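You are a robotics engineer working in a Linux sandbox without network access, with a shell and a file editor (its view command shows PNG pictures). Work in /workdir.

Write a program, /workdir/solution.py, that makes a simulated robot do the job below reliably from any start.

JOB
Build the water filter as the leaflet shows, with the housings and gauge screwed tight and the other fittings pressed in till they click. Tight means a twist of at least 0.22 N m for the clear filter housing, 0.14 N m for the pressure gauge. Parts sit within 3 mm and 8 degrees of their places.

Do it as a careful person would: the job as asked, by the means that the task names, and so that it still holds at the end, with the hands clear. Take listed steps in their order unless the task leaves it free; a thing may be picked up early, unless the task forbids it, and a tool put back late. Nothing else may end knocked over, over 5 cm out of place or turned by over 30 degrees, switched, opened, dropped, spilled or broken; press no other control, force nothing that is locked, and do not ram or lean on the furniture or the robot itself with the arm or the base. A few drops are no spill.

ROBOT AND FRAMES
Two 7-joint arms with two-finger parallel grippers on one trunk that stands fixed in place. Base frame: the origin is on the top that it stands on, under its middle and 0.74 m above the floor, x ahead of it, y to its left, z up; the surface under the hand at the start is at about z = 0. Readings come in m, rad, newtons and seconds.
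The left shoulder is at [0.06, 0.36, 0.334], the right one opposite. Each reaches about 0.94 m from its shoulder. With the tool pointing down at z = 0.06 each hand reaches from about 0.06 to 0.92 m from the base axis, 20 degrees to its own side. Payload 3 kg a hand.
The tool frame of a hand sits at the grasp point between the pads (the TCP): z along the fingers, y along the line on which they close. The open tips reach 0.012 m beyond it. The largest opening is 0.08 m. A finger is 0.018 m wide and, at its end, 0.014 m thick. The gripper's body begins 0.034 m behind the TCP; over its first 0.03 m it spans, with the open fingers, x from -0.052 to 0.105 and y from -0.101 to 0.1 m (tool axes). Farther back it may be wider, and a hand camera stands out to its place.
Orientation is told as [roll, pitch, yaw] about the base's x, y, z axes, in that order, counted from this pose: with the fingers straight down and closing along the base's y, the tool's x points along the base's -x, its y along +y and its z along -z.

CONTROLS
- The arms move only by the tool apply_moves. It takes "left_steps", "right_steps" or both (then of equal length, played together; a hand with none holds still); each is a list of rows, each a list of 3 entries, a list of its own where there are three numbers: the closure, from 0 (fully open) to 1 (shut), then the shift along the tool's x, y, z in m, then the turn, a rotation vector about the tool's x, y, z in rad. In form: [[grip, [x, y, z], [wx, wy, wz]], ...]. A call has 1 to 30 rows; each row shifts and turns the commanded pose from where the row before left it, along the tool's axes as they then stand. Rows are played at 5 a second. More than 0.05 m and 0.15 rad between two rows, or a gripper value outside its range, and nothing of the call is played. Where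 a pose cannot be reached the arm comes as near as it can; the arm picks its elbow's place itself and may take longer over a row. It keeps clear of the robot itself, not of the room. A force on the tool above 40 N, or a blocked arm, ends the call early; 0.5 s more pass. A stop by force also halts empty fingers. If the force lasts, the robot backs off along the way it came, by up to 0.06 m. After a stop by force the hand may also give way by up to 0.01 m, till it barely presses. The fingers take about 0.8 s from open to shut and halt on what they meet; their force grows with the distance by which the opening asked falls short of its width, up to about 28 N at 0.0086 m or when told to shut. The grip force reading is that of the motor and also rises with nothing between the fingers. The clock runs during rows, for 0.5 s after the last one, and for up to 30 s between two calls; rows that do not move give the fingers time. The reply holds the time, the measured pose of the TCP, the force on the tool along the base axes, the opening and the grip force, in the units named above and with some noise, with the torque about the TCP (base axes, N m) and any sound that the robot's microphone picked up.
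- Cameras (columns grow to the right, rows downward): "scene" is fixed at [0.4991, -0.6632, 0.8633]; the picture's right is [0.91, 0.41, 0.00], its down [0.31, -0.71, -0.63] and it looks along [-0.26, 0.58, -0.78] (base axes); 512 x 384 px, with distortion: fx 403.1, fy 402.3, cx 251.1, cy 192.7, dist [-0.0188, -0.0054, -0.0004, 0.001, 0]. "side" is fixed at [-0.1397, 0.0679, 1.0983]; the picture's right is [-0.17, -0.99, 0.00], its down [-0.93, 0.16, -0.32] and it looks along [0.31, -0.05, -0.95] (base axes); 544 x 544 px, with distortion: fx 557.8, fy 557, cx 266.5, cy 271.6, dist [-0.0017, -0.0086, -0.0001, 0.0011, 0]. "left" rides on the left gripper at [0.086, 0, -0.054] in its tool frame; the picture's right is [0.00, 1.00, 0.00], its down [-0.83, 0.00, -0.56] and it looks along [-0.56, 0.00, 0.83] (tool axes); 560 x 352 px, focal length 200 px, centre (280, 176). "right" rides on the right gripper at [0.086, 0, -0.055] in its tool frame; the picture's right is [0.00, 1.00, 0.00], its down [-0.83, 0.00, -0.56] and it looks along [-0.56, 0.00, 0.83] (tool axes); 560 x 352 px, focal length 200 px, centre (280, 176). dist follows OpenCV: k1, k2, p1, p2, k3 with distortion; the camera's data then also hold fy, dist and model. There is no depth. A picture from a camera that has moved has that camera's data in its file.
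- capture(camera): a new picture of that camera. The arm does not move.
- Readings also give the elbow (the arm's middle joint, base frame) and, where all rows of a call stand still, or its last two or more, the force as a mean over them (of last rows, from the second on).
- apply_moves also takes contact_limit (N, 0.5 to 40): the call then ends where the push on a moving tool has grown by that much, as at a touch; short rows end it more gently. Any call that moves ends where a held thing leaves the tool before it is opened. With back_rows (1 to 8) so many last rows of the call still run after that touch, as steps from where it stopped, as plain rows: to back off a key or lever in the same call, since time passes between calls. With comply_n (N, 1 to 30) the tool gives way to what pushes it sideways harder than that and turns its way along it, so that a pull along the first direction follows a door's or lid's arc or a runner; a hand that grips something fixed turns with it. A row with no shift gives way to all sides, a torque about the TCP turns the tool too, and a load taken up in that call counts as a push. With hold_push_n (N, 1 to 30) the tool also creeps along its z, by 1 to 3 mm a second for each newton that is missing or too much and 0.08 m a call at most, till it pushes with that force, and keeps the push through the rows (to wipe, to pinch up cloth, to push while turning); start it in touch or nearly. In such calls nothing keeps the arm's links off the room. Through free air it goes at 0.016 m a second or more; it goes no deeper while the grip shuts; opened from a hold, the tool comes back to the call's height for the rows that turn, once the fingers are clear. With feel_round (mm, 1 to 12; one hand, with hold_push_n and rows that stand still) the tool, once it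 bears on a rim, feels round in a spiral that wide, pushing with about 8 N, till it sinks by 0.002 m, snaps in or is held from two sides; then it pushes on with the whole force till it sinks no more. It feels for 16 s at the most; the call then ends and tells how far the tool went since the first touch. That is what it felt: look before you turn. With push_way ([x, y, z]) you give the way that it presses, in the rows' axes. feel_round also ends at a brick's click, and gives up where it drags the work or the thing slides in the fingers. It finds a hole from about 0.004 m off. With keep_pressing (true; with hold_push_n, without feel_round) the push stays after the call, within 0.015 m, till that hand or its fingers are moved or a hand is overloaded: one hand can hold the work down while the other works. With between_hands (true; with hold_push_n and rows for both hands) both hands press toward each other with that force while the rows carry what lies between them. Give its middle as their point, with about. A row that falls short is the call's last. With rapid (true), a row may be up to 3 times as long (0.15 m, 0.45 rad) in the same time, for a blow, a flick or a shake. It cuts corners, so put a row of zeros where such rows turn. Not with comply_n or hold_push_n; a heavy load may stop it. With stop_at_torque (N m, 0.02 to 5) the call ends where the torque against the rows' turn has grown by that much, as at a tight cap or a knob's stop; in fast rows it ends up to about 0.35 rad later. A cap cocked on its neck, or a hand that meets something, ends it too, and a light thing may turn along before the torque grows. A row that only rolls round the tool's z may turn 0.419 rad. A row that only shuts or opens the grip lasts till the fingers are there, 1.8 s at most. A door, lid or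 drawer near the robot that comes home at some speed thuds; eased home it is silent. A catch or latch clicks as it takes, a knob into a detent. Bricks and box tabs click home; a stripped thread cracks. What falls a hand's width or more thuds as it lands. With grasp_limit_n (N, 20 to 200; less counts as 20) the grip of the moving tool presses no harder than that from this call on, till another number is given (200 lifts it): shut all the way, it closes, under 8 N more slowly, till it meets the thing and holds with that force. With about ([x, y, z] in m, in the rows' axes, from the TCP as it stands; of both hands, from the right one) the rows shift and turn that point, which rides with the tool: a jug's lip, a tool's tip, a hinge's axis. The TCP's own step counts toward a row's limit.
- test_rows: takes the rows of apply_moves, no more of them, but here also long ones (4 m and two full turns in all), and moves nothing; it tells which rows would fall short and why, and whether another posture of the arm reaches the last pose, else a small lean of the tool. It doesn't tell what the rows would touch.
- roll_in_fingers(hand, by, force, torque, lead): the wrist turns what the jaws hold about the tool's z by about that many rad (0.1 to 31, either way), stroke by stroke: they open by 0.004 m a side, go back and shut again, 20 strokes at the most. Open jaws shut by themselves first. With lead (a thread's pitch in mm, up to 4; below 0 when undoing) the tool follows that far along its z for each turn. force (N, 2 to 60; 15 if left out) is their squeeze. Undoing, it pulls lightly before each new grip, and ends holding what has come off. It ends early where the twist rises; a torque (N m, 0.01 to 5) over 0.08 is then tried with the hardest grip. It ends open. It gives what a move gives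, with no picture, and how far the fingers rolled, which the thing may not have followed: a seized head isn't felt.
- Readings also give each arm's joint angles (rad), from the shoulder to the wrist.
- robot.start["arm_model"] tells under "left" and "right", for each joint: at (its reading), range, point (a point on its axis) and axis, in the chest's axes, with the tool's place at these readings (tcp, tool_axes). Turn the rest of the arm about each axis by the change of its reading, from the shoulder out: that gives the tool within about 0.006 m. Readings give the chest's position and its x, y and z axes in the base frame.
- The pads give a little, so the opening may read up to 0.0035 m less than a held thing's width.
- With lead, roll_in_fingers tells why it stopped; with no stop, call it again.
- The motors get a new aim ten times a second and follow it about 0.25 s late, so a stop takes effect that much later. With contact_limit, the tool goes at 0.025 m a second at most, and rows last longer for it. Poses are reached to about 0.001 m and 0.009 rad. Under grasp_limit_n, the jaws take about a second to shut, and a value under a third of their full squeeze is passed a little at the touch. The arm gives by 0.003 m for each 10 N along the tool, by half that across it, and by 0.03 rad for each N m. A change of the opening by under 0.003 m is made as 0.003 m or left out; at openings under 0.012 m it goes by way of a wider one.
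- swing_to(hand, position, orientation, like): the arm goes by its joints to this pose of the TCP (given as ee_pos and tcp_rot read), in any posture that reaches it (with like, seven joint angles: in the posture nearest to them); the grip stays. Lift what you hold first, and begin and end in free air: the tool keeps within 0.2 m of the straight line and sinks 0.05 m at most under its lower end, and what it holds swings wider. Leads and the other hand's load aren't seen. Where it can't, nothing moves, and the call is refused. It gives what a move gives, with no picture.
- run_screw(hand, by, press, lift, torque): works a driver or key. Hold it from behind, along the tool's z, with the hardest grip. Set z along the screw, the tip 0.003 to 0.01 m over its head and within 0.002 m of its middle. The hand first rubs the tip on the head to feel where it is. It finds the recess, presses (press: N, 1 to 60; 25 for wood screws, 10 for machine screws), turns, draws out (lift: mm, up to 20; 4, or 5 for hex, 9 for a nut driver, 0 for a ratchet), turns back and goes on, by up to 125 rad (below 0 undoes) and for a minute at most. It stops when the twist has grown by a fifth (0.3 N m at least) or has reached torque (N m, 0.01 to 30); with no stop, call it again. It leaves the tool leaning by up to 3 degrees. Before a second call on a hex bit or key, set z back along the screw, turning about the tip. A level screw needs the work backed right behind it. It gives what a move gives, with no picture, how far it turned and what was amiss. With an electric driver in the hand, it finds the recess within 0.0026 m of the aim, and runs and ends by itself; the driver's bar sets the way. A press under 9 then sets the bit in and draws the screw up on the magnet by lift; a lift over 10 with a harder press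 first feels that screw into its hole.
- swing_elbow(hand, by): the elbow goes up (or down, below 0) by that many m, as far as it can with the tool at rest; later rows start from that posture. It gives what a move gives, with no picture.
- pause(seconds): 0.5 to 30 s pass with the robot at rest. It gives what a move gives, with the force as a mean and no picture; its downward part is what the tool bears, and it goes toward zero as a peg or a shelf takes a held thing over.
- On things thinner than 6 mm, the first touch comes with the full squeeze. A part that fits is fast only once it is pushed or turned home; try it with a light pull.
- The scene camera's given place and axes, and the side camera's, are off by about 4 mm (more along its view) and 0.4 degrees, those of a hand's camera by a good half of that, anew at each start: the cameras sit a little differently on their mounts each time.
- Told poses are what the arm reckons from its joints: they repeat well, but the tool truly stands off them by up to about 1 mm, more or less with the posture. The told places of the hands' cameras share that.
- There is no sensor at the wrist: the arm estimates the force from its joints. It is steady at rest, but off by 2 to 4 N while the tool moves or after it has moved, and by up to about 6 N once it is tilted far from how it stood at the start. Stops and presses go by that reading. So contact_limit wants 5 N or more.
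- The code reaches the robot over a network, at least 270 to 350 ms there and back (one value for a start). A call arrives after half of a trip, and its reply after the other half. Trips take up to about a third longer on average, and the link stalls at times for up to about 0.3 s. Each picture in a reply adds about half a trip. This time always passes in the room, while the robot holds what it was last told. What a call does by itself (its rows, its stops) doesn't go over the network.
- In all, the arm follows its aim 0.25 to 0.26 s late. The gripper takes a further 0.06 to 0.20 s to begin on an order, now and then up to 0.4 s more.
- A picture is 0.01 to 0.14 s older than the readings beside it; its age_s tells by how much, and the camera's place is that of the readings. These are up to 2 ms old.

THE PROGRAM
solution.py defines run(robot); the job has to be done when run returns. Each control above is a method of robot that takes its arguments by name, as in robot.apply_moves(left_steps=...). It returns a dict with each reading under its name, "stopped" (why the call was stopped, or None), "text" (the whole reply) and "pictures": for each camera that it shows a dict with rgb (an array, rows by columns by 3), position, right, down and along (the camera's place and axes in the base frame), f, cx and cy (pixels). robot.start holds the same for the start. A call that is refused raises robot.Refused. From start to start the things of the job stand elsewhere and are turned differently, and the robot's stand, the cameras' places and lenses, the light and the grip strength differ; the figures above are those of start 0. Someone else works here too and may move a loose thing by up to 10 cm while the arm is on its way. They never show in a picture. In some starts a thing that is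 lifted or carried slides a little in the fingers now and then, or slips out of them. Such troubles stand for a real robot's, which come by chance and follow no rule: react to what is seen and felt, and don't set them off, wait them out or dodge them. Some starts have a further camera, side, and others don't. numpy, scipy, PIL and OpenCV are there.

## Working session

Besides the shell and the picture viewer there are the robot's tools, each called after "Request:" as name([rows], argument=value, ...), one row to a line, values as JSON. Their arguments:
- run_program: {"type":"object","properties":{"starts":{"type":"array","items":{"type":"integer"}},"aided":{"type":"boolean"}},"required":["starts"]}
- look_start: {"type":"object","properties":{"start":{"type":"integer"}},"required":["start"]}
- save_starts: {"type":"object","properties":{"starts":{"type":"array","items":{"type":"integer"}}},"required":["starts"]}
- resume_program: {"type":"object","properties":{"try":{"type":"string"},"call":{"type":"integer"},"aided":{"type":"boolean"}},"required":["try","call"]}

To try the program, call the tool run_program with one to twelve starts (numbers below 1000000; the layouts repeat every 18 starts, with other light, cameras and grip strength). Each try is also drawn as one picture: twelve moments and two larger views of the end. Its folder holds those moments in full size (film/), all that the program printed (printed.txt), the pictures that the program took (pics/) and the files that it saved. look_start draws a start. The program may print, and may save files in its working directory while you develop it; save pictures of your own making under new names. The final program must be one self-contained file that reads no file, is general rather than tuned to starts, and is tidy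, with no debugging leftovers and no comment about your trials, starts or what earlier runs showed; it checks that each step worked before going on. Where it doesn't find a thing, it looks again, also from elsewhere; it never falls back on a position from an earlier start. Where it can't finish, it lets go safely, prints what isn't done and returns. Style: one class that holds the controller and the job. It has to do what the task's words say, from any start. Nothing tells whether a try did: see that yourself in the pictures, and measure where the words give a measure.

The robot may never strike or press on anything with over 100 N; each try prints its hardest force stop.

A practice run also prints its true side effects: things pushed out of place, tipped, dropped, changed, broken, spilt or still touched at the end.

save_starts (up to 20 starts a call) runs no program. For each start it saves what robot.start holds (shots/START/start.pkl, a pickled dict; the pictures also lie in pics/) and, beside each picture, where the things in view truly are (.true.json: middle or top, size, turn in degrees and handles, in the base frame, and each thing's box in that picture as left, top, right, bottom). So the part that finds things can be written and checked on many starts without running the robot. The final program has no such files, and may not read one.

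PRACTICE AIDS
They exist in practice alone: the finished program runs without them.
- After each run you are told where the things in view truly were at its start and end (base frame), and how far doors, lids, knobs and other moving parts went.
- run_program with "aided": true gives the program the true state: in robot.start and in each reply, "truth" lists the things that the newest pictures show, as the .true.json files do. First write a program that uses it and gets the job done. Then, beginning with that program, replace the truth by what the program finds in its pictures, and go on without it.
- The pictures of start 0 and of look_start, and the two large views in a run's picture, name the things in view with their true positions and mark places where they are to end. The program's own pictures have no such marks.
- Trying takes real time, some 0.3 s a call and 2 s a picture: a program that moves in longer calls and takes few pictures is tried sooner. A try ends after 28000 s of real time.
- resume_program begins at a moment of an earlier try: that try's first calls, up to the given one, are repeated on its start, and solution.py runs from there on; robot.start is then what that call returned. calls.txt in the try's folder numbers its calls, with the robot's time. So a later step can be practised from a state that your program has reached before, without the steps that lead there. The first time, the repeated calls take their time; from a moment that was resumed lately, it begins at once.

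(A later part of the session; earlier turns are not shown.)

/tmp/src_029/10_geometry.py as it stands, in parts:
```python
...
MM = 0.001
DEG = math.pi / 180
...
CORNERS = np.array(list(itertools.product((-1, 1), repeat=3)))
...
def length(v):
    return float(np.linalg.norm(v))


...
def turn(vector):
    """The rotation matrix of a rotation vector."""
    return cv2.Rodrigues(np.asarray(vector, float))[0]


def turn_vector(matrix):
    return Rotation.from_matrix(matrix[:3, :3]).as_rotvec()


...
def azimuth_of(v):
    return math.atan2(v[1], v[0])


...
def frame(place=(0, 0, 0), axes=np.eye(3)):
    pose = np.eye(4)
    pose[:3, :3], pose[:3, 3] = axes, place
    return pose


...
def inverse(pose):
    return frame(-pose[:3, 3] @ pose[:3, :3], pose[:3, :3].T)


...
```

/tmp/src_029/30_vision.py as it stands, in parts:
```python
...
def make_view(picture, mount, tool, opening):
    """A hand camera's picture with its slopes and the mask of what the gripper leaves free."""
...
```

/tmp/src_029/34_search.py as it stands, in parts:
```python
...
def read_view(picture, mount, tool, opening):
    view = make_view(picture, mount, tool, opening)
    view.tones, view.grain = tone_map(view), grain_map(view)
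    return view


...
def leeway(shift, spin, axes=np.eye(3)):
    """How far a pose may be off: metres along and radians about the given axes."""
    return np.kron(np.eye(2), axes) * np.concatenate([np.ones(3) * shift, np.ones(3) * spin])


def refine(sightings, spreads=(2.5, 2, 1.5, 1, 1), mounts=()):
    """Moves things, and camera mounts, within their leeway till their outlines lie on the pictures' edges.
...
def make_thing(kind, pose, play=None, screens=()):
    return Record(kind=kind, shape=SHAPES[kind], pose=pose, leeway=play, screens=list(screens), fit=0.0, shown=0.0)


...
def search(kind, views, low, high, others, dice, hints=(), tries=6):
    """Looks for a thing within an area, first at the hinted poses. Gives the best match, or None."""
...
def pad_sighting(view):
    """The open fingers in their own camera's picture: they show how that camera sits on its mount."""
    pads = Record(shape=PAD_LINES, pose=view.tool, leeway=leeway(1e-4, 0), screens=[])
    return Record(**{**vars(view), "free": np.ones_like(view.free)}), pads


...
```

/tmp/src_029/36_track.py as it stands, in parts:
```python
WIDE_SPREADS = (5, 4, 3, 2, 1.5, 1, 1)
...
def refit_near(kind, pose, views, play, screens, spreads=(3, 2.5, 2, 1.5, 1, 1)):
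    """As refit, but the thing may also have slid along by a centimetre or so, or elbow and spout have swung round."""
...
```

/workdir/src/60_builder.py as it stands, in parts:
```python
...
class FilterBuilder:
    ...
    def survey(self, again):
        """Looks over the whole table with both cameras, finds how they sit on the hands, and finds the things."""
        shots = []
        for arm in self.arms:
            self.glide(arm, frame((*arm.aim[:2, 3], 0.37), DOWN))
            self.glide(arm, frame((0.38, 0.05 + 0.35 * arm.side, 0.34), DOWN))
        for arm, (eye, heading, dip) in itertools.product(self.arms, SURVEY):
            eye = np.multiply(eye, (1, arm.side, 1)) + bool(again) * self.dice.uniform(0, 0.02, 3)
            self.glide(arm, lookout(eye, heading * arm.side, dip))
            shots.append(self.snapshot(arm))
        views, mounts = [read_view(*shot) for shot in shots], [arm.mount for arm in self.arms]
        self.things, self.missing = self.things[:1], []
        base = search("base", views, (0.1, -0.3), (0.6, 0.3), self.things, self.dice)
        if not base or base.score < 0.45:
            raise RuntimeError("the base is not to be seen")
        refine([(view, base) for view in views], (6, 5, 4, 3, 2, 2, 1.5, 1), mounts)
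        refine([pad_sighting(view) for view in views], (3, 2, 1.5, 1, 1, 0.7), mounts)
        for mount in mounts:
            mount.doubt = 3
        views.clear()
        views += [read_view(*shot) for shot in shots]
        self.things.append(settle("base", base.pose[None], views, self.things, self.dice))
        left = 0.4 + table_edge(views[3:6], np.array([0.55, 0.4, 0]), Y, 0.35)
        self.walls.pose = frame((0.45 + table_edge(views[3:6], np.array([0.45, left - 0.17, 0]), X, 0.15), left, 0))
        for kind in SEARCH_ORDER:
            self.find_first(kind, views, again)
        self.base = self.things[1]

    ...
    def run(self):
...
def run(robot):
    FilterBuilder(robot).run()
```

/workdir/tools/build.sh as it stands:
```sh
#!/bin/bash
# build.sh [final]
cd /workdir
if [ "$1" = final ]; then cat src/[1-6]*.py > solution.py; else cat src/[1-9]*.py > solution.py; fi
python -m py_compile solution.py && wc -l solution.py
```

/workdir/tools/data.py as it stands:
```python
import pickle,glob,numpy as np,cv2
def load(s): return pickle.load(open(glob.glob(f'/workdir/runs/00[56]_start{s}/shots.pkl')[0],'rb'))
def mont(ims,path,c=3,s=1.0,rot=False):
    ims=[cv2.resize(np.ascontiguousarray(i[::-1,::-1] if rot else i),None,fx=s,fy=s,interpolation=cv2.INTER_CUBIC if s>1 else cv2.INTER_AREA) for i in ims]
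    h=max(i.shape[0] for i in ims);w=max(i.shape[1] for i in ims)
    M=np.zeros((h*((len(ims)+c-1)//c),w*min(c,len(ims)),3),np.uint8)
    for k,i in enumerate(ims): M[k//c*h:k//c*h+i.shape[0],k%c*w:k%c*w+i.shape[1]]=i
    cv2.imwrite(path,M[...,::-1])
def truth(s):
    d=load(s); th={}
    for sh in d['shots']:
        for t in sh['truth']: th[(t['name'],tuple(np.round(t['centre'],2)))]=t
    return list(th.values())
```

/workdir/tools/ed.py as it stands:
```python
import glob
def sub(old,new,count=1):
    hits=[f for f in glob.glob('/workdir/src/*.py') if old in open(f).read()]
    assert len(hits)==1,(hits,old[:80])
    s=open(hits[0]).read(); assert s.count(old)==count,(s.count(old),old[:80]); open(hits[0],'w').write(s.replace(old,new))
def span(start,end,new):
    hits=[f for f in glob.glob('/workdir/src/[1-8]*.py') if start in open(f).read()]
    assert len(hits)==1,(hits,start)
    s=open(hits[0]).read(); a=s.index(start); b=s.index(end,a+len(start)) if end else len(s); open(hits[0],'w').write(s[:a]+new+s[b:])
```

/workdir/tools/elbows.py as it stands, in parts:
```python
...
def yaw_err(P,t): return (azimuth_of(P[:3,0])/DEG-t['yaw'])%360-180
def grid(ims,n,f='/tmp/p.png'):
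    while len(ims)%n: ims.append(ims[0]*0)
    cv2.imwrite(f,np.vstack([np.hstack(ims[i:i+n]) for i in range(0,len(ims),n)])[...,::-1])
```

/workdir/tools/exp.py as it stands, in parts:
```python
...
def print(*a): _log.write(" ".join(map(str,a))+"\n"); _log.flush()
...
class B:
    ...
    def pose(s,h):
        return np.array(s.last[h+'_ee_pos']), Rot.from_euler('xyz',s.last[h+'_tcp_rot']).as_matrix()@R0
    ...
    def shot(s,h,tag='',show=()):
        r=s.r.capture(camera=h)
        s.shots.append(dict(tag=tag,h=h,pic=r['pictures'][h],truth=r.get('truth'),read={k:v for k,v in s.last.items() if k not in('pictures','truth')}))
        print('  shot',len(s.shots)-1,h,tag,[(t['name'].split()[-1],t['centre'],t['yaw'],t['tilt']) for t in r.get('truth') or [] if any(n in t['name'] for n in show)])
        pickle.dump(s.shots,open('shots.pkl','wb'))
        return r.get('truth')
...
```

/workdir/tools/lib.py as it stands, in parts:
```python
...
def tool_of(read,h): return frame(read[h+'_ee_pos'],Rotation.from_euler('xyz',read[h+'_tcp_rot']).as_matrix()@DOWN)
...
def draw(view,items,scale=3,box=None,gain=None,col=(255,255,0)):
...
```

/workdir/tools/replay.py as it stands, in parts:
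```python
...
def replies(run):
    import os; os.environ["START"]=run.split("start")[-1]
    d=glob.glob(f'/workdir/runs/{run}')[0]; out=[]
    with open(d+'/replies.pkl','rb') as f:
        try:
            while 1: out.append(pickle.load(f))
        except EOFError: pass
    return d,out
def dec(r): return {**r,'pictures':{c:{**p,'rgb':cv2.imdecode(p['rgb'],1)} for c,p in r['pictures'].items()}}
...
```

```bash
cd /workdir; sed -n 305,430p src/34_search.py; cd tools; export OMP_NUM_THREADS=1; cat > finalrun.py <<'E'
"""pictures of a final-build run, with the tool poses worked out from the cameras' places"""
import json,os
from lib import *
def shots_of(run,mounts,which=None,opening=0.08):
    s=pickle.load(open(f'/workdir/shots/{run.split("start")[1]}/start.pkl','rb')); M={}
    cam=lambda p: frame(p['position'],Rotation.from_matrix(np.column_stack([p[k] for k in ('right','down','along')])).as_matrix())
    for h in ('left','right'): M[h]=inverse(tool_of(s,h))@cam(s['pictures'][h])
    F=[f for f in sorted(glob.glob(f'/workdir/runs/{run}/pics/*.png')) if '/000_' not in f]
    F=F[:12] if which is None else [f for f in F if int(os.path.basename(f)[:3]) in which]; out=[]
    for f in F:
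        p=json.load(open(f[:-3]+'json')); p['rgb']=cv2.imread(f)[...,::-1].copy(); h=f.split('_')[-1][:-4]
        out.append((p,mounts[h],cam(p)@inverse(M[h]),opening))
    return out
def view_of(shot): v=read_view(*shot); v.raw=shot[0]['rgb']; return v
def show_mount(m): return np.round(m.error[:3,3]*1000,1),np.round(turn_vector(m.error)*1000,1)
E
cat > /tmp/a.py <<'E'
from finalrun import *
np.set_printoptions(suppress=True,linewidth=200,precision=2)
m={h:Record(error=np.eye(4),doubt=8) for h in ('left','right')}
shots=shots_of('033_start237',m); views=[view_of(s) for s in shots]; dice=np.random.default_rng(0); T=[make_thing('robot',np.eye(4))]
base=search("base", views, (0.1, -0.3), (0.6, 0.3), T, dice); mounts=list(m.values())
def rep(n): print(n,base.pose[:3,3]*1000,azimuth_of(base.pose[:3,0])/DEG,base.fit,*map(show_mount,mounts))
rep('search %.2f'%base.score)
refine([(view, base) for view in views], (6, 5, 4, 3, 2, 2, 1.5, 1), mounts); rep('base')
P=[pad_sighting(view) for view in views]; refine(P, (3, 2, 1.5, 1, 1, 0.7), mounts); rep('pads'); print([round(p[1].fit,2) for p in P])
for v in views:
    t=make_thing('base',base.pose,leeway(1e-6,1e-6)); refine([(v,t)],(1,)); print('%.2f/%.0f'%(t.fit,t.shown),end=' ')
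mont([draw(v,[(base.shape,base.pose),(p[1].shape,p[1].pose)],1.3,box=[0,0,560,352]) for v,p in list(zip(views,P))[:3]+list(zip(views,P))[6:7]],'/tmp/p.png',2)
E
python < /tmp/a.py
```

```text
def best_views(views, place, count):
    def remoteness(view):
        return length(camera_pose(view)[:3, 3] - place) + (not in_sight(view, place[None])[0])

    return sorted(views, key=remoteness)[:count]


def socket_feet(kind, things):
    """Where the foot of a fitting is when it stands in one of the boards' sockets."""
    stem, radius = STEMS.get(kind, (0, 0))
    return [carry(thing.pose, np.array([x, y, top - stem]) * MM) for thing in things
            for x, y, top, bore in SOCKETS.get(thing.kind, ()) if 0 < bore - radius < 1]


def likely_poses(kind, things, dice):
    """Guesses for the things whose colour alone does not give them away."""
    if kind == "leaflet":
        draws = dice.uniform((0.45, -0.2, -1.75), (0.75, 0.3, -1.4), (600, 3))
        return [frame((x, y, 0), turn(yaw * Z)) for x, y, yaw in draws]
    return [frame(foot, turn(spin * Z) @ turn(0.06 * Y)) for foot in socket_feet(kind, things)
            for spin in np.arange(0, 2 * math.pi, 0.1) if kind == "spout"]


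def resting(kind, others):
    """A rating of how natural poses are for a thing at rest, and the leeway that it has there."""
    feet = np.reshape(socket_feet(kind, others), (-1, 1, 3))
    twins = np.reshape(twins_of(kind, others), (-1, 1, 3))
    tables = np.reshape([thing.pose[:3, 3] - TABLE_SIZE / 2 for thing in others if thing.kind == "walls"], (-1, 1, 3))
    bases = [thing for thing in others if thing.kind == "base" and kind not in ("ring", *FURNITURE)]
    apart = 0.22 if kind in SOCKETS else 0.02 if kind == "ring" else 0.045

    def natural(poses):
        foot, middles = foot_of(kind, poses), poses[:, :3, :3] @ SHAPES[kind].middle + poses[:, :3, 3]
        floor, upright = floor_under(middles, others), poses[:, 2, 2] > 0.98
        afloat = np.clip(foot - floor - 0.018, 0, 0.005) + np.maximum(-0.002 - foot, 0)
        averted = (poses[:, 0, 1] < 0.7) * (kind in FURNITURE[1:])
        propped = (middles[:, 2] > floor + 0.04) * ~upright * (kind == "spout")
        socketed = np.exp(-np.sum((poses[:, :3, 3] - feet) ** 2, 2) / 0.003 ** 2).sum(0) * upright
        taken = np.sum(np.linalg.norm(middles - twins, axis=2) < apart, 0) + (room_round(bases, middles, 0.0) < 0)
        taken += np.any(np.abs(middles - tables)[..., :2] > TABLE_SIZE[:2] / 2 - 0.01, (0, 2))
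        return 0.03 * (poses[:, 2, 2] > 0.99) + 0.3 * socketed - 0.4 * propped - 20 * afloat - averted - taken

    return natural, leeway((0.01, 0.01, 0), 0.05 * Z) if kind in FURNITURE else leeway(0.004, 0.15)


def circle(radius, height, count):
    return np.array([radius * spin[:, 0] + height * Z for spin in spins(count)]) * MM


def doubts_about(thing, views, others):
    """What speaks against a find: it lies in or behind other things, or, being the spout, it shows no streaks."""
    hull = carry(thing.pose, probes(thing.kind).hull)
    shown, framed = (np.mean([in_sight(view, hull, screens) for view in views]) for screens in (others, ()))
    doubts = min(0.3, 2 * np.mean(room_round(others, hull) < -0.003)) + 0.5 * max(0, 0.5 - shown / (framed + 1e-9))
    if thing.kind == "spout":
        leaflets = [other for other in others if other.kind == "leaflet"]
        spine = carry(thing.pose, probes("spout").spine)
        streaks = [sample(telltale_map(view, "spout", leaflets), project(view, spine))[:, 0] for view in views]
        doubts += 1.5 * max(0, 0.3 - np.mean(streaks) / (framed + 1e-9))
    return doubts


def settle(kind, poses, views, others, dice):
    """The thing at the best pose to be reached from the guesses, with a `score` of about 1 if it is there."""
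    def rate(poses):
        return rate_poses(kind, poses, past_others) + natural(poses)

    natural, play = resting(kind, others)
    views = best_views(views, carry(poses.mean(0), SHAPES[kind].middle), 10 if kind == "leaflet" else 5)
    past_others = views if kind in FURNITURE else [screened(view, others) for view in views]
    found = [make_thing(kind, pose, play, others) for pose in climb(kind, poses, rate, dice)]
    for thing in found:
        refine([(view, thing) for view in views])
        halo = middle_of(thing) + 1.2 * thing.shape.reach * np.array([level(k * math.pi / 8) for k in range(16)])
        tones = np.array([tones_at(view, halo) for view in views])
        alike = probes(kind).weights @ [TONE_TABLE[colour][tones].mean() for colour in probes(kind).colours]
        evidence = rate(thing.pose[None])[0] + thing.fit - 0.4 * alike
        thing.score = evidence / CLEAR_SCORE.get(kind, 1.75) - doubts_about(thing, views, others)
    return max(found, key=lambda thing: thing.score)


def right_way_round(thing, views):
    """A thing's pose; that of the knob is turned over if its dark bore shows at the other end."""
    votes = 0
    for view, (height, way) in itertools.product(views * (thing.kind == "knob"), ((0, -1), (19, 1))):
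        face = carry(thing.pose, np.vstack([circle(1.5, height, 8), circle(8.5, height, 8)]))
        facing = way * unit(camera_pose(view)[:3, 3] - face[0]) @ thing.pose[:3, 2]
        if facing > 0.25 and in_sight(view, face, thing.screens).all():
            light = sample(view.rgb, project(view, face)).mean(1)
            votes += way * facing * (min(light[:8].min() / np.median(light[8:]), 1) - 0.8)
    return thing.pose @ turned(np.eye(4), turn(math.pi * X), thing.shape.middle) if votes < 0 else thing.pose


def search(kind, views, low, high, others, dice, hints=(), tries=6):
    """Looks for a thing within an area, first at the hinted poses. Gives the best match, or None."""
    found = [settle(kind, np.array(hints), views, others, dice)] if len(hints) else []
    for spots, votes in itertools.islice(patches(kind, views, low, high, others), tries):
        if any(thing.score > 0.9 for thing in found):
            break
        found.append(settle(kind, scatter(kind, spots, votes, 600, others, dice), views, others, dice))
    best = max(found, key=lambda thing: thing.score, default=None)
    if best:
        again = scatter(kind, middle_of(best)[None], np.ones(1), 900 if best.score < 1 else 200, others, dice)
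        flips = [best.pose @ turned(np.eye(4), turn(math.pi * axis), best.shape.middle + slide * MM * Z)
                 for axis in ([Z] if kind in FURNITURE else [X, Y, Z, unit(X + Z), unit(X - Z)])
                 for slide in (-14, -9, -4, 0, 4)]
        better = settle(kind, np.concatenate([again, flips, [best.pose]]), views, others, dice)
        best = better if better.score > best.score - 0.03 else best
    return best


def pad_sighting(view):
    """The open fingers in their own camera's picture: they show how that camera sits on its mount."""
    pads = Record(shape=PAD_LINES, pose=view.tool, leeway=leeway(1e-4, 0), screens=[])
    return Record(**{**vars(view), "free": np.ones_like(view.free)}), pads


def table_edge(views, origin, outward, span):
    """How far from the origin the wooden top ends in one direction, judged over a strip to the left of that line."""
    steps = np.arange(0, 0.6, 0.004)
    spots = origin + steps[:, None, None] * outward + np.linspace(0, span, 40)[:, None] * np.cross(Z, outward)
    tones = np.array([tones_at(view, spots) for view in views])
    wooden = (TONE_TABLE["wood"] + TONE_TABLE["orange"])[tones] - 0.3 * (tones != UNSEEN)
    return steps[np.argmax(np.cumsum(wooden.sum((0, 2))))]
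search 0.81 [288.    71.48   0.  ] -81.42489988674454 0.47401816640880007 (array([0., 0., 0.]), array([0., 0., 0.])) (array([0., 0., 0.]), array([0., 0., 0.]))
base [286.28  72.11   0.  ] -81.34036064627988 0.5150242196728064 (array([2.3, 1.6, 0.6]), array([ 0.2,  0.8, -0.8])) (array([ 1.3, -1. ,  0.9]), array([ 1.4,  1.6, -1. ]))
pads [286.28  72.11   0.  ] -81.34036064627988 0.5150242196728064 (array([2.5, 2.4, 1.1]), array([0.5, 2.2, 2.3])) (array([ 0.4, -0.8,  0.2]), array([ 2.2,  0.8, -1.8]))
[np.float64(0.31), np.float64(0.29), np.float64(0.39), np.float64(0.43), np.float64(0.44), np.float64(0.34), np.float64(0.55), np.float64(0.55), np.float64(0.57), np.float64(0.58), np.float64(0.55), np.float64(0.52)]
0.34/606 0.35/603 0.35/559 0.29/533 0.28/233 0.26/60 0.71/587 0.64/532 0.78/521 0.67/251 0.16/34 0.13/4 
```

View /tmp/p.png

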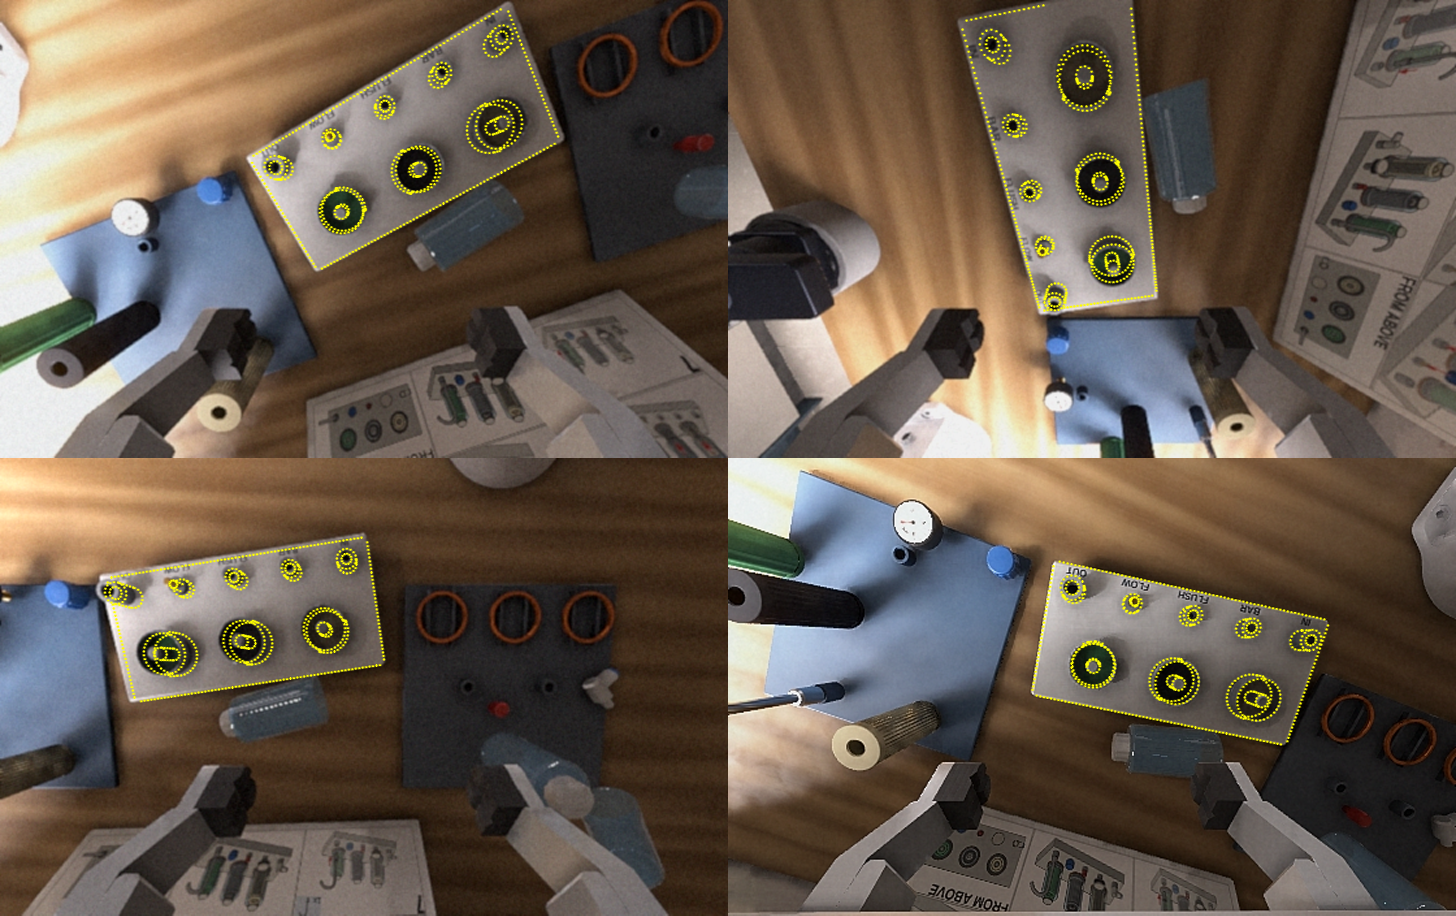

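```bash
cd /workdir/tools; export OMP_NUM_THREADS=1; cat > /tmp/a.py <<'E'
from finalrun import *
import time
np.set_printoptions(suppress=True,linewidth=200,precision=2)
m={h:Record(error=np.eye(4),doubt=8) for h in ('left','right')}
shots=shots_of('033_start237',m); views=[view_of(s) for s in shots]; mounts=list(m.values())
B=frame((.28628,.07211,0),turn(-81.34*DEG*Z)); d=np.random.default_rng(1)
def fits():
    out=[]
    for v in views[:4]:
        t=make_thing('base',base.pose,leeway(1e-6,1e-6)); refine([(v,t)],(1,)); out.append(t.fit)
    P=[pad_sighting(view) for view in views[:6]]; refine(P,(0.7,)); return np.array(out),round(np.mean([p[1].fit for p in P]),2)
for k in range(14):
    m['left'].error=frame(d.normal(0,.004,3)*(k>0),turn(d.normal(0,.004,3)*(k>0))); base=make_thing('base',B,leeway((.01,.01,0),.05*Z)); t0=time.time()
    for _ in range(3): refine([(view, base) for view in views], (6, 5, 4, 3, 2, 2, 1.5, 1), mounts)
    print(k,base.pose[:2,3]*1000,*show_mount(m['left']),*fits(),end=' | ')
    for _ in range(2): refine([pad_sighting(view) for view in views], (3, 2, 1.5, 1, 1, 0.7), mounts)
    print(*show_mount(m['left']),*fits(),'%.1fs'%(time.time()-t0))
print([s[0]['f'] for s in shots],[s[0]['age_s'] for s in shots])
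E
python < /tmp/a.py
```

```text
0 [286.3   71.68] [2.5 1.2 8.9] [-1.5  2.5  1.4] [0.68 0.5  0.7  0.74] 0.33 | [2.  1.4 9.7] [1.3 4.5 4.1] [0.68 0.52 0.57 0.53] 0.52 1.7s
1 [286.5   71.83] [2.6 1.8 9. ] [-0.1  2.7  1.7] [0.67 0.49 0.71 0.74] 0.38 | [1.9 1.6 9.6] [3.1 3.7 2.3] [0.62 0.53 0.56 0.62] 0.51 1.3s
2 [286.54  72.35] [ 2.6  2.6 -0.5] [ 1.6  1.  -1.4] [0.34 0.35 0.36 0.31] 0.32 | [2.5 2.8 0.4] [2.1 1.9 0.5] [0.35 0.35 0.35 0.3 ] 0.36 1.5s
3 [286.33  71.86] [1.8 1.2 8.3] [-2.   5.1  2. ] [0.68 0.48 0.71 0.74] 0.42 | [0.7 0.6 7.9] [0.7 5.2 4. ] [0.46 0.52 0.35 0.38] 0.77 1.5s
4 [286.79  72.39] [-8.6 -3.6 -3.3] [-2.7  1.5  0.5] [0.2  0.17 0.2  0.19] 0.2 | [-7.7 -4.1 -4.6] [-2.9  2.   1.2] [0.16 0.18 0.2  0.19] 0.35 1.6s
5 [286.83  72.  ] [3.6 1.9 4.2] [5.6 3.7 4.3] [0.36 0.45 0.21 0.24] 0.17 | [3.4 1.5 5.2] [5.5 4.2 5.3] [0.34 0.48 0.23 0.24] 0.24 1.3s
6 [286.55  72.36] [ 3.9 -1.6  2.2] [ 0.9 -2.7 -7.4] [0.22 0.45 0.23 0.21] 0.42 | [ 4.3 -2.2  2.9] [-1.2 -1.  -4.9] [0.23 0.43 0.21 0.19] 0.56 1.6s
7 [286.39  71.71] [2.6 0.9 8.8] [-2.1  2.8  0.1] [0.68 0.5  0.7  0.73] 0.25 | [1.9 1.4 9.7] [0.6 4.9 3.7] [0.67 0.52 0.58 0.54] 0.52 1.8s
8 [286.36  71.88] [2.2 0.8 8.4] [-3.3  4.1  1.7] [0.68 0.48 0.71 0.74] 0.28 | [0.8 0.6 7.9] [-0.2  4.6  4.5] [0.48 0.49 0.36 0.37] 0.77 1.4s
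9 [286.47  71.81] [2.9 0.8 9. ] [-3.   1.8  0.9] [0.67 0.49 0.7  0.73] 0.25 | [ 2.2  1.4 10. ] [-0.4  4.   4.4] [0.64 0.51 0.58 0.54] 0.52 1.2s
10 [286.34  72.27] [3.3 0.7 4.7] [-3.8  0.6 -0.9] [0.46 0.47 0.4  0.38] 0.16 | [ 3.3 -1.1  4.7] [-3.8  1.6  1.8] [0.33 0.53 0.25 0.25] 0.56 1.2s
11 [286.52  72.24] [1.9 2.3 2.4] [ 2.1  5.8 -1.6] [0.36 0.38 0.38 0.34] 0.34 | [1.6 2.4 2.2] [3.1 6.6 0.1] [0.35 0.38 0.35 0.32] 0.37 1.6s
12 [286.42  71.77] [3.9 2.9 8.2] [ 4.  -2.  -0.2] [0.69 0.48 0.59 0.56] 0.29 | [ 3.5  2.9 10.6] [ 2.5 -3.1 -3.5] [0.47 0.39 0.54 0.4 ] 0.48 1.2s
13 [286.63  71.71] [ 4.2  1.1 10. ] [-1.4 -2.7 -0.7] [0.6  0.52 0.69 0.71] 0.26 | [ 3.7  2.1 11.6] [-0.7  0.1  5. ] [0.38 0.44 0.45 0.43] 0.54 1.7s
[200.2, 200.2, 200.2, 200.2, 200.2, 200.2, 200.2, 200.2, 200.2, 200.2, 200.2, 200.2] [0.032, 0.027, 0.043, 0.022, 0.042, 0.017, 0.018, 0.048, 0.025, 0.037, 0.039, 0.048]
```

```bash
cd /workdir/tools; export OMP_NUM_THREADS=1; cat > t_mount.py <<'E'
"""t_mount.py part parts : old calibration against several-guess calibration on recorded surveys"""
import sys,time
from finalrun import *
from replay import dec
np.set_printoptions(suppress=True,linewidth=250,precision=1)
def survey_of(d,m):
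    out=[];B=None
    with open(d+'/replies.pkl','rb') as f:
        st=pickle.load(f)[2]
        while len(out)<12:
            n,k,r=pickle.load(f)
            if n!='capture': st=r; continue
            h=k['camera']; out.append((dec(r)['pictures'][h],m[h],tool_of(st,h),st[h+'_opening']))
            for t in r.get('truth') or []:
                if 'base' in t['name']: B=frame((*t['centre'][:2],0),turn(t['yaw']*DEG*Z))
    return out,B
if __name__=='__main__':
  runs={}
  for d in sorted(glob.glob('/workdir/runs/02[0-9]_*')+glob.glob('/workdir/runs/01[89]_*')):
    if os.path.exists(d+'/replies.pkl'): runs.setdefault(d.split('start')[1],d)
  res=[]; t00=time.time()
  for d in list(runs.values())[::-1][int(sys.argv[1])::int(sys.argv[2])]:
    if time.time()-t00>420: break
    m={h:Record(error=np.eye(4),doubt=8) for h in ('left','right')}; mounts=list(m.values())
    try: shots,B=survey_of(d,m)
    except Exception as e: continue
    if B is None: continue
    views=[make_view(*s) for s in shots]; play=leeway((.01,.01,0),.05*Z); S=(6,5,4,3,2,2,1.5,1); r=dict(run=d[-12:])
    def pads(h,e):
        m[h].error=e; P=[pad_sighting(v) for v in views if v.mount is m[h]]; refine(P,(3,2,1.5,1,1,.7),[m[h]]); return np.mean([p[1].fit for p in P]),m[h].error
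    def alone(h,e):
        m[h].error=e; t=make_thing('base',B,play); refine([(v,t) for v in views if v.mount is m[h]],S,[m[h]]); return t.fit,m[h].error
    base=make_thing('base',B,play); refine([(v,base) for v in views],S,mounts)
    for h in m: r[h]=dict(old_rough=m[h].error); r[h]['old']=pads(h,m[h].error)
    for h in m:
        r[h]['tries']=[alone(h,frame(z*MM*Z)) for z in (-10,-5,0,5,10)]; m[h].error=max(r[h]['tries'],key=lambda t:t[0])[1]
    base=make_thing('base',B,play); refine([(v,base) for v in views],S,mounts)
    for h in m:
        e=r[h]['rough']=m[h].error
        r[h]['pads']=[pads(h,e@frame(s)) for s in [0*Z,*CORNERS*1.2*MM]]
    res.append(r)
  pickle.dump(res,open(f'/tmp/mount{sys.argv[1]}.pkl','wb')); print(len(res),len(runs),time.time()-t00)
E
(python t_mount.py 0 2 & python t_mount.py 1 2; wait)
```

```text
48 97 184.89116978645325
49 97 187.59734678268433
```

```bash
cd /workdir/tools; export OMP_NUM_THREADS=1; cat > /tmp/a.py <<'E'
from lib import *
np.set_printoptions(suppress=True,linewidth=250,precision=2)
R=sum((pickle.load(open(f'/tmp/mount{k}.pkl','rb')) for k in (0,1)),[]); C=[(r['run'],h,r[h]) for r in R for h in ('left','right')]
v=lambda e: np.append(e[:3,3],turn_vector(e))*1000
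O=np.array([v(c['old'][1]) for *_,c in C]); print(len(C),'old std',O.std(0),'max',np.abs(O).max(0))
D=np.array([v(c['pads'][0][1])-v(c['rough']) for *_,c in C]); print('pads-rough mean',D.mean(0),'std',D.std(0),'max',np.abs(D).max(0))
D=np.array([v(c['pads'][0][1])-v(c['old'][1]) for *_,c in C]); print('new-old std',D.std(0),'max',np.abs(D).max(0))
print('pad fit pct',np.percentile([c['old'][0] for *_,c in C],[0,2,10,50,90]),'best base fit pct',np.percentile([max(t[0] for t in c['tries']) for *_,c in C],[0,2,10,50,90]))
for run,h,c in C:
    best=max(c['pads'],key=lambda t:t[0]); a,b=v(c['old'][1]),v(best[1])
    if length((a-b)[:3])>.6 or length((v(c['rough'])-v(c['old_rough']))[:3])>1.2:
        print(run,h[0],np.array([t[0] for t in c['tries']]),'oldrough',v(c['old_rough'])[:3].round(1),'rough',v(c['rough'])[:3].round(1),'old %.2f'%c['old'][0],a[:3].round(1),'first %.2f'%c['pads'][0][0],v(c['pads'][0][1])[:3].round(1),'best %.2f'%best[0],b[:3].round(1))
E
python < /tmp/a.py
```

```text
194 old std [1.44 1.33 2.78 1.24 1.92 2.43] max [4.18 3.83 7.98 3.77 5.61 8.7 ]
pads-rough mean [-0.    0.16 -0.12  0.36  0.    0.09] std [0.47 0.48 0.49 0.48 0.61 1.36] max [1.48 1.45 1.25 1.62 1.71 3.51]
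new-old std [0.3  0.2  0.29 0.9  1.39 0.84] max [2.78 1.42 3.54 3.89 5.88 4.04]
pad fit pct [0.23 0.48 0.57 0.69 0.77] best base fit pct [0.63 0.65 0.68 0.73 0.77]
029_start217 r [0.74 0.74 0.7  0.62 0.29] oldrough [2.5 2.1 0.3] rough [ 1.3  2.  -0.2] old 0.79 [ 2.6  2.6 -0. ] first 0.79 [ 1.9  2.5 -0.1] best 0.79 [ 1.9  2.5 -0.1]
029_start213 l [0.75 0.75 0.7  0.36 0.31] oldrough [-4.5 -2.9 -2.9] rough [-3.4 -2.7 -3.1] old 0.66 [-3.6 -2.2 -2.8] first 0.68 [-3.  -2.  -2.8] best 0.69 [-2.6 -1.5 -2.9]
028_start207 r [0.36 0.71 0.71 0.67 0.63] oldrough [ 0.7 -3.   2.6] rough [ 0.8 -3.2  2.7] old 0.57 [ 0.2 -3.1  2.9] first 0.57 [ 0.2 -3.2  2.9] best 0.61 [-0.6 -2.6  4. ]
028_start205 l [0.35 0.69 0.69 0.69 0.48] oldrough [-0.9 -2.7  1.5] rough [-0.9 -2.7  1.7] old 0.46 [-0.7 -1.3  1.5] first 0.44 [-0.7 -1.4  1.6] best 0.63 [-0.  -0.7  0.8]
028_start205 r [0.36 0.74 0.74 0.74 0.74] oldrough [0.6 1.  3. ] rough [1.  1.1 2.9] old 0.68 [0.  1.1 2.6] first 0.67 [0.2 0.9 2.4] best 0.73 [-0.2  1.7  2.7]
028_start203 l [0.77 0.76 0.73 0.7  0.65] oldrough [-2.2  1.3  0.4] rough [-0.9  1.4  0.4] old 0.75 [-1.   1.7  0.3] first 0.75 [-0.6  1.8  0.3] best 0.75 [-0.6  1.8  0.3]
028_start203 r [0.74 0.71 0.7  0.67 0.32] oldrough [ 2.6 -0.2 -1.3] rough [ 2.6 -0.5 -1.6] old 0.64 [ 2.2  0.3 -1.8] first 0.64 [ 2.2  0.2 -1.8] best 0.72 [ 1.7  1.  -1.5]
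028_start201 r [0.34 0.72 0.74 0.74 0.72] oldrough [ 4.2 -0.1  5.2] rough [4.8 0.4 5.3] old 0.47 [3.7 0.4 5. ] first 0.49 [4.7 1.1 5.3] best 0.52 [3.7 1.8 6.7]
026_start184 l [0.33 0.45 0.69 0.67 0.63] oldrough [ 2.1 -1.6  1.4] rough [ 1.6 -2.   1.4] old 0.54 [ 2.5 -1.5  1.9] first 0.54 [ 2.3 -1.6  2. ] best 0.56 [ 3.  -2.1  0.9]
026_start182 r [0.4  0.7  0.7  0.7  0.59] oldrough [-0.7 -1.2  0.8] rough [-1.  -0.9  1.1] old 0.77 [-0.8 -0.2  1.7] first 0.78 [-0.9 -0.1  1.7] best 0.79 [-1.1  0.1  1.3]
025_start170 l [0.29 0.49 0.64 0.63 0.59] oldrough [-2.4  0.1  3.4] rough [-3.7 -0.5  3.3] old 0.57 [-2.7  0.4  3. ] first 0.58 [-3.5 -0.   2.7] best 0.61 [-2.5  1.   3.1]
025_start167 r [0.61 0.75 0.7  0.68 0.35] oldrough [ 1.3 -4.3  0.9] rough [ 1.2 -4.5  1. ] old 0.65 [ 0.1 -3.6  1. ] first 0.64 [ 0.2 -3.7  1. ] best 0.70 [-0.3 -2.9  1.3]
025_start163 r [0.67 0.68 0.67 0.5  0.27] oldrough [ 1.5  1.6 -2.4] rough [ 2.2  1.4 -3.2] old 0.61 [ 2.   0.9 -2.9] first 0.60 [ 2.6  1.1 -2.9] best 0.62 [ 2.5  0.5 -3.3]
024_start147 l [0.7  0.71 0.7  0.32 0.28] oldrough [-1.8 -2.  -3.2] rough [-1.8 -2.  -3.2] old 0.57 [-1.7 -1.8 -4.1] first 0.58 [-1.7 -1.8 -4.1] best 0.61 [-0.8 -1.3 -2.9]
024_start145 r [0.41 0.66 0.66 0.64 0.32] oldrough [ 1.  -1.3  1.4] rough [ 1.8 -1.   1.7] old 0.50 [ 1.7 -0.3  1.5] first 0.55 [ 1.8 -0.2  1.5] best 0.69 [0.9 0.8 1.6]
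023_start138 r [0.54 0.71 0.7  0.7  0.69] oldrough [-0.2  0.2  1.3] rough [0.  0.  1.1] old 0.36 [-0.8  0.7  1.1] first 0.34 [-0.6  0.5  1. ] best 0.65 [-1.5  1.8  1.2]
023_start133 r [0.71 0.75 0.75 0.69 0.36] oldrough [ 2.4  2.4 -0.9] rough [ 2.4  2.6 -0.8] old 0.66 [ 2.5  3.2 -0.9] first 0.67 [ 2.5  3.3 -0.8] best 0.67 [ 2.8  3.5 -1.5]
023_start126 l [0.39 0.72 0.73 0.73 0.6 ] oldrough [-0.5  0.4  0.4] rough [-1.   0.4 -0. ] old 0.56 [-0.3  0.8 -0.6] first 0.57 [-0.6  1.  -0.5] best 0.59 [-0.1  1.7  0. ]
/020_start97 r [0.35 0.73 0.74 0.73 0.73] oldrough [1.7 0.8 4.4] rough [1.7 0.9 4.5] old 0.64 [2.  1.3 4.1] first 0.64 [2.  1.4 4.1] best 0.65 [2.3 1.8 3.8]
020_start100 l [0.35 0.71 0.72 0.72 0.66] oldrough [0.2 1.1 3.2] rough [0.3 0.7 3.4] old 0.59 [-0.1  1.5  3.1] first 0.58 [0.1 1.2 3.2] best 0.61 [-0.4  2.   3.3]
020_start100 r [0.34 0.73 0.73 0.72 0.6 ] oldrough [-1.9 -0.2  0.7] rough [-1.9 -0.1  0.7] old 0.58 [-2.4 -0.3  0.8] first 0.59 [-2.4 -0.2  0.8] best 0.69 [-3.1  0.3  0.3]
s/019_start4 r [0.4  0.68 0.71 0.7  0.43] oldrough [-0.7  1.8 -0.2] rough [-0.1  1.7 -0.8] old 0.66 [-0.1  1.6 -1.1] first 0.66 [ 0.2  1.6 -1.2] best 0.66 [ 0.5  1.4 -1.4]
/019_start17 r [0.31 0.62 0.75 0.75 0.75] oldrough [-1.3 -1.   4.6] rough [-1.6 -1.2  4.9] old 0.69 [-1.  -0.6  4.4] first 0.67 [-1.1 -0.8  4.4] best 0.73 [-0.5 -0.4  5.3]
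s/019_start0 r [0.51 0.72 0.71 0.65 0.39] oldrough [-2.  -3.  -0.9] rough [-1.6 -2.4 -1. ] old 0.23 [-1.9 -2.6 -0.3] first 0.39 [-1.1 -1.4 -0.5] best 0.57 [-0.1 -0.9 -1.9]
s/018_start1 l [0.31 0.67 0.71 0.71 0.71] oldrough [ 0.5 -0.1  4.3] rough [0.3 0.5 4.4] old 0.74 [-0.   0.8  4.2] first 0.75 [-0.1  1.   4.1] best 0.75 [-0.2  1.3  3.7]
029_start210 r [0.63 0.75 0.75 0.69 0.55] oldrough [-0.   0.6 -0.7] rough [ 0.7  0.8 -1.2] old 0.53 [-0.2  1.  -0.7] first 0.51 [ 0.7  0.8 -1.9] best 0.62 [-0.6  1.5 -1.8]
028_start200 l [0.34 0.39 0.45 0.71 0.68] oldrough [3.7 0.7 0.9] rough [2.5 1.3 5. ] old 0.55 [4.2 0.2 1.2] first 0.77 [1.4 1.6 4.8] best 0.77 [1.4 1.6 4.8]
028_start200 r [0.72 0.71 0.69 0.61 0.33] oldrough [ 1.8 -2.9 -3.7] rough [ 1.6 -2.4 -4.2] old 0.61 [ 1.4 -1.7 -4.3] first 0.63 [ 1.4 -1.4 -4.4] best 0.66 [ 1.2 -1.1 -4.6]
025_start178 r [0.45 0.73 0.73 0.72 0.6 ] oldrough [ 2.4 -0.8  1.9] rough [ 2.6 -0.8  1.9] old 0.57 [ 1.8 -0.6  1.8] first 0.57 [ 1.9 -0.6  1.7] best 0.61 [ 1.4 -1.1  1.5]
025_start169 r [0.54 0.78 0.78 0.78 0.78] oldrough [ 0.8 -0.6  0.9] rough [ 1.  -1.   0.8] old 0.65 [ 1.3 -1.   0.7] first 0.64 [ 1.4 -1.2  0.7] best 0.64 [ 1.6 -0.6  1. ]
024_start155 l [0.35 0.46 0.72 0.72 0.72] oldrough [0.6 0.3 3.1] rough [0.4 0.2 3. ] old 0.58 [0.5 0.2 3. ] first 0.58 [0.4 0.2 3. ] best 0.58 [ 1.  -0.3  2.3]
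024_start152 l [0.72 0.7  0.69 0.67 0.32] oldrough [-1.6 -0.1 -1.5] rough [-1.7 -0.1 -1.6] old 0.69 [-1.3  1.1 -1.4] first 0.68 [-1.3  1.1 -1.4] best 0.73 [-1.1  1.7 -1.3]
024_start152 r [0.73 0.73 0.72 0.56 0.29] oldrough [ 1.1 -0.8 -3.2] rough [ 1.3 -0.5 -3.5] old 0.53 [ 0.9 -0.5 -3.6] first 0.53 [ 1.  -0.3 -3.5] best 0.59 [ 0.4  0.  -4.6]
024_start149 l [0.34 0.41 0.46 0.75 0.74] oldrough [-0.9  0.4  4.4] rough [-1.7  0.3  7.7] old 0.63 [-0.7  0.7  6.4] first 0.68 [-0.8  0.6  7.4] best 0.68 [-0.5  0.8  7.6]
024_start149 r [0.73 0.64 0.6  0.35 0.31] oldrough [ 2.2 -1.8 -4.6] rough [ 0.7 -1.4 -5.7] old 0.56 [ 2.3 -1.3 -5.5] first 0.57 [ 1.6 -0.8 -5.6] best 0.58 [ 1.7 -0.7 -5.6]
023_start134 l [0.3  0.65 0.62 0.6  0.56] oldrough [ 0.5 -2.8  0.4] rough [ 0.4 -2.5  0.4] old 0.64 [ 0.7 -1.9 -0.5] first 0.64 [ 0.7 -1.8 -0.5] best 0.64 [ 1.3 -1.4 -0.5]
023_start134 r [0.56 0.74 0.74 0.74 0.63] oldrough [0.2 0.9 1.3] rough [0.6 0.9 1.1] old 0.61 [0.  1.1 0.9] first 0.58 [0.4 1.2 1. ] best 0.61 [0.  1.9 1.4]
023_start127 r [0.31 0.43 0.73 0.73 0.65] oldrough [ 1.4 -0.6  5.5] rough [ 1.5 -0.6  5.7] old 0.60 [ 0.9 -0.1  5.1] first 0.59 [ 1.  -0.1  5.1] best 0.63 [0.5 0.4 4.9]
021_start112 l [0.35 0.48 0.74 0.73 0.69] oldrough [ 0.7 -0.2  3.5] rough [ 0.6 -0.3  3.6] old 0.70 [ 0.8 -1.   3.3] first 0.70 [ 0.7 -1.   3.3] best 0.71 [ 1.1 -1.4  2.9]
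021_start112 r [0.71 0.69 0.64 0.34 0.29] oldrough [ 1.9 -1.2 -4.2] rough [ 1.  -1.1 -4.9] old 0.62 [ 1.3 -0.5 -4.3] first 0.63 [ 1.  -0.4 -4.3] best 0.63 [ 1.  -0.3 -4.8]
020_start105 l [0.41 0.71 0.71 0.71 0.6 ] oldrough [0.4 1.  0.4] rough [0.8 0.9 0.8] old 0.64 [-0.   0.8  0.7] first 0.63 [0.2 0.7 0.9] best 0.63 [-0.1  1.1 -0.1]
020_start105 r [0.38 0.69 0.68 0.63 0.56] oldrough [2.8 0.9 2.7] rough [2.9 1.4 2.7] old 0.62 [2.7 0.7 1.6] first 0.62 [2.6 0.8 1.5] best 0.67 [2.2 0.  0.8]
020_start103 r [0.36 0.73 0.73 0.7  0.64] oldrough [-0.4 -0.2  2. ] rough [-0.6 -0.   2.4] old 0.55 [-0.7 -0.1  2.1] first 0.55 [-0.8 -0.1  2.1] best 0.59 [-1.5  0.4  3.1]
s/019_start3 l [0.68 0.68 0.64 0.27 0.25] oldrough [-1.9  0.  -5.4] rough [-2.   0.1 -6. ] old 0.60 [-2.1  0.5 -6.5] first 0.61 [-2.1  0.5 -6.6] best 0.66 [-2.6  1.3 -6.4]
/019_start14 r [0.68 0.65 0.59 0.55 0.28] oldrough [ 3.   1.2 -3.3] rough [ 2.7  1.8 -4.1] old 0.66 [ 2.6  0.8 -4.1] first 0.66 [ 2.5  1.  -4.2] best 0.74 [ 2.1  0.3 -4.6]
/019_start10 l [0.34 0.71 0.74 0.74 0.73] oldrough [-0.2 -0.1  4.3] rough [-0.4  0.1  4.3] old 0.58 [-0.7  0.5  3.2] first 0.60 [-0.9  0.5  3.5] best 0.69 [-1.2  1.2  3.3]
/019_start10 r [0.32 0.75 0.76 0.75 0.74] oldrough [ 0.8 -2.   3.8] rough [ 0.8 -1.9  3.9] old 0.60 [ 0.8 -2.1  3.8] first 0.60 [ 0.9 -1.9  3.8] best 0.62 [ 0.5 -2.7  3.3]
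s/018_start8 r [0.29 0.42 0.72 0.71 0.69] oldrough [-0.3 -0.6  5.7] rough [-0.4  0.   6.2] old 0.48 [-0.4 -0.1  5.4] first 0.52 [-0.5  0.3  5.6] best 0.61 [-1.3  1.   5.5]
/018_start15 r [0.3  0.73 0.72 0.68 0.61] oldrough [ 1.2 -1.7  2.9] rough [ 1.3 -1.2  3.2] old 0.61 [ 1.  -0.9  3. ] first 0.61 [ 0.9 -0.7  2.9] best 0.66 [ 0.6 -0.2  3. ]
```

```bash
cd /workdir/tools; export OMP_NUM_THREADS=1; cat > /tmp/a.py <<'E'
from ed import *
sub('''def table_edge(views, origin, outward, span):''','''def fit_mount(mount, sightings, shifts, spreads):
    """Fits a camera's mount to its own sightings, from where it is or, if that ends clearly better, from a shift."""
    start, results = mount.error, []
    sightings = [(view, thing) for view, thing in sightings if view.mount is mount]
    for shift in [0 * Z, *shifts]:
        mount.error, copies = start @ frame(shift), {id(thing): Record(**vars(thing)) for _, thing in sightings}
        refine([(view, copies[id(thing)]) for view, thing in sightings], spreads, [mount])
        results.append((np.mean([thing.fit for thing in copies.values()]) - 0.1 * bool(results), mount.error))
    mount.error = max(results, key=lambda result: result[0])[1]


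def calibrate(mounts, views, base):
    """Finds how the cameras sit on the hands: roughly from the base, then finely from their own open fingers."""
    sightings, spreads = [(view, base) for view in views], (6, 5, 4, 3, 2, 2, 1.5, 1)
    for mount in mounts:
        fit_mount(mount, sightings, np.outer((-10, -5, 5, 10), Z) * MM, spreads)
    refine(sightings, spreads, mounts)
    for mount in mounts:
        fit_mount(mount, map(pad_sighting, views), CORNERS * 1.2 * MM, (3, 2, 1.5, 1, 1, 0.7))
        mount.doubt = 3


def table_edge(views, origin, outward, span):''')
sub('''        refine([(view, base) for view in views], (6, 5, 4, 3, 2, 2, 1.5, 1), mounts)
        refine([pad_sighting(view) for view in views], (3, 2, 1.5, 1, 1, 0.7), mounts)
        for mount in mounts:
            mount.doubt = 3
''','''        calibrate([arm.mount for arm in self.arms], views, base)
''')
sub('''        views, mounts = [read_view(*shot) for shot in shots], [arm.mount for arm in self.arms]
''','''        views = [read_view(*shot) for shot in shots]
''')
E
python < /tmp/a.py; cat > /tmp/a.py <<'E'
from finalrun import *
import time
np.set_printoptions(suppress=True,linewidth=200,precision=2)
R=sum((pickle.load(open(f'/tmp/mount{k}.pkl','rb')) for k in (0,1)),[]); C=[r[h] for r in R for h in ('left','right')]
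v=lambda e: np.append(e[:3,3],turn_vector(e))*1000
print('pads-rough std old',np.std([v(c['old'][1])-v(c['old_rough']) for c in C],0),'new',np.std([v(c['pads'][0][1])-v(c['rough']) for c in C],0),'pad fit old/new',np.mean([c['old'][0] for c in C]),np.mean([c['pads'][0][0] for c in C]))
m={h:Record(error=np.eye(4),doubt=8) for h in ('left','right')}
shots=shots_of('033_start237',m); views=[view_of(s) for s in shots]; dice=np.random.default_rng(0); T=[make_thing('robot',np.eye(4))]
base=search("base", views, (0.1, -0.3), (0.6, 0.3), T, dice); t0=time.time()
calibrate(list(m.values()),views,base); print(*map(show_mount,m.values()),time.time()-t0)
for s in shots_of('033_start237',m,[180,194,196,224,235,247,258,269,271,283,294,296,486,488,499,501,620,622],0.02):
    w=view_of(s); t=refit_near('base',base.pose,[w],leeway((.003,.003,.0005),.02*Z),[],WIDE_SPREADS); print('%.2f/%.0f'%(t.fit,t.shown),(t.pose-base.pose)[:3,3]*1000)
E
python < /tmp/a.py
```

```text
pads-rough std old [0.46 0.49 0.54 0.5  0.58 1.3 ] new [0.47 0.48 0.49 0.48 0.61 1.36] pad fit old/new 0.68162944587956 0.6826718752896588
(array([0.8, 0.5, 7.9]), array([-1.3,  4.4,  4.2])) (array([-0.7, -0. ,  1.7]), array([ 3. ,  2. , -0.8])) 2.5582518577575684
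0.73/758 [-0.63 -0.43 -0.04]
0.72/631 [-1.23 -0.51  0.07]
0.51/97 [-1.19 -0.19  0.02]
0.74/821 [-0.69 -0.36  0.12]
0.66/508 [-0.73 -0.4  -0.13]
0.62/513 [-0.74 -0.59 -0.14]
0.77/846 [-0.61 -0.16  0.04]
0.72/762 [-0.67 -0.96 -0.07]
0.72/897 [-0.82 -0.65 -0.19]
0.75/746 [-0.57 -0.23  0.05]
0.70/193 [-1.36 -0.28 -0.1 ]
0.00/0 [0. 0. 0.]
0.56/509 [-0.68 -0.72 -0.01]
0.53/614 [-0.37 -0.45 -0.13]
0.57/503 [-0.53 -0.77 -0.06]
0.54/614 [-0.41 -0.81 -0.1 ]
0.58/423 [-0.19 -0.65  0.02]
0.50/617 [-0.14 -0.44  0.02]
```

```bash
cd /workdir; grep -n "calibrate\|fit_mount" src/*.py; tools/build.sh; awk 'length>120{print FILENAME": "FNR}' src/[1-6]*.py
```

```text
src/34_search.py:424:def fit_mount(mount, sightings, shifts, spreads):
src/34_search.py:435:def calibrate(mounts, views, base):
src/34_search.py:439:        fit_mount(mount, sightings, np.outer((-10, -5, 5, 10), Z) * MM, spreads)
src/34_search.py:442:        fit_mount(mount, map(pad_sighting, views), CORNERS * 1.2 * MM, (3, 2, 1.5, 1, 1, 0.7))
src/60_builder.py:215:        calibrate([arm.mount for arm in self.arms], views, base)
2629 solution.py
```

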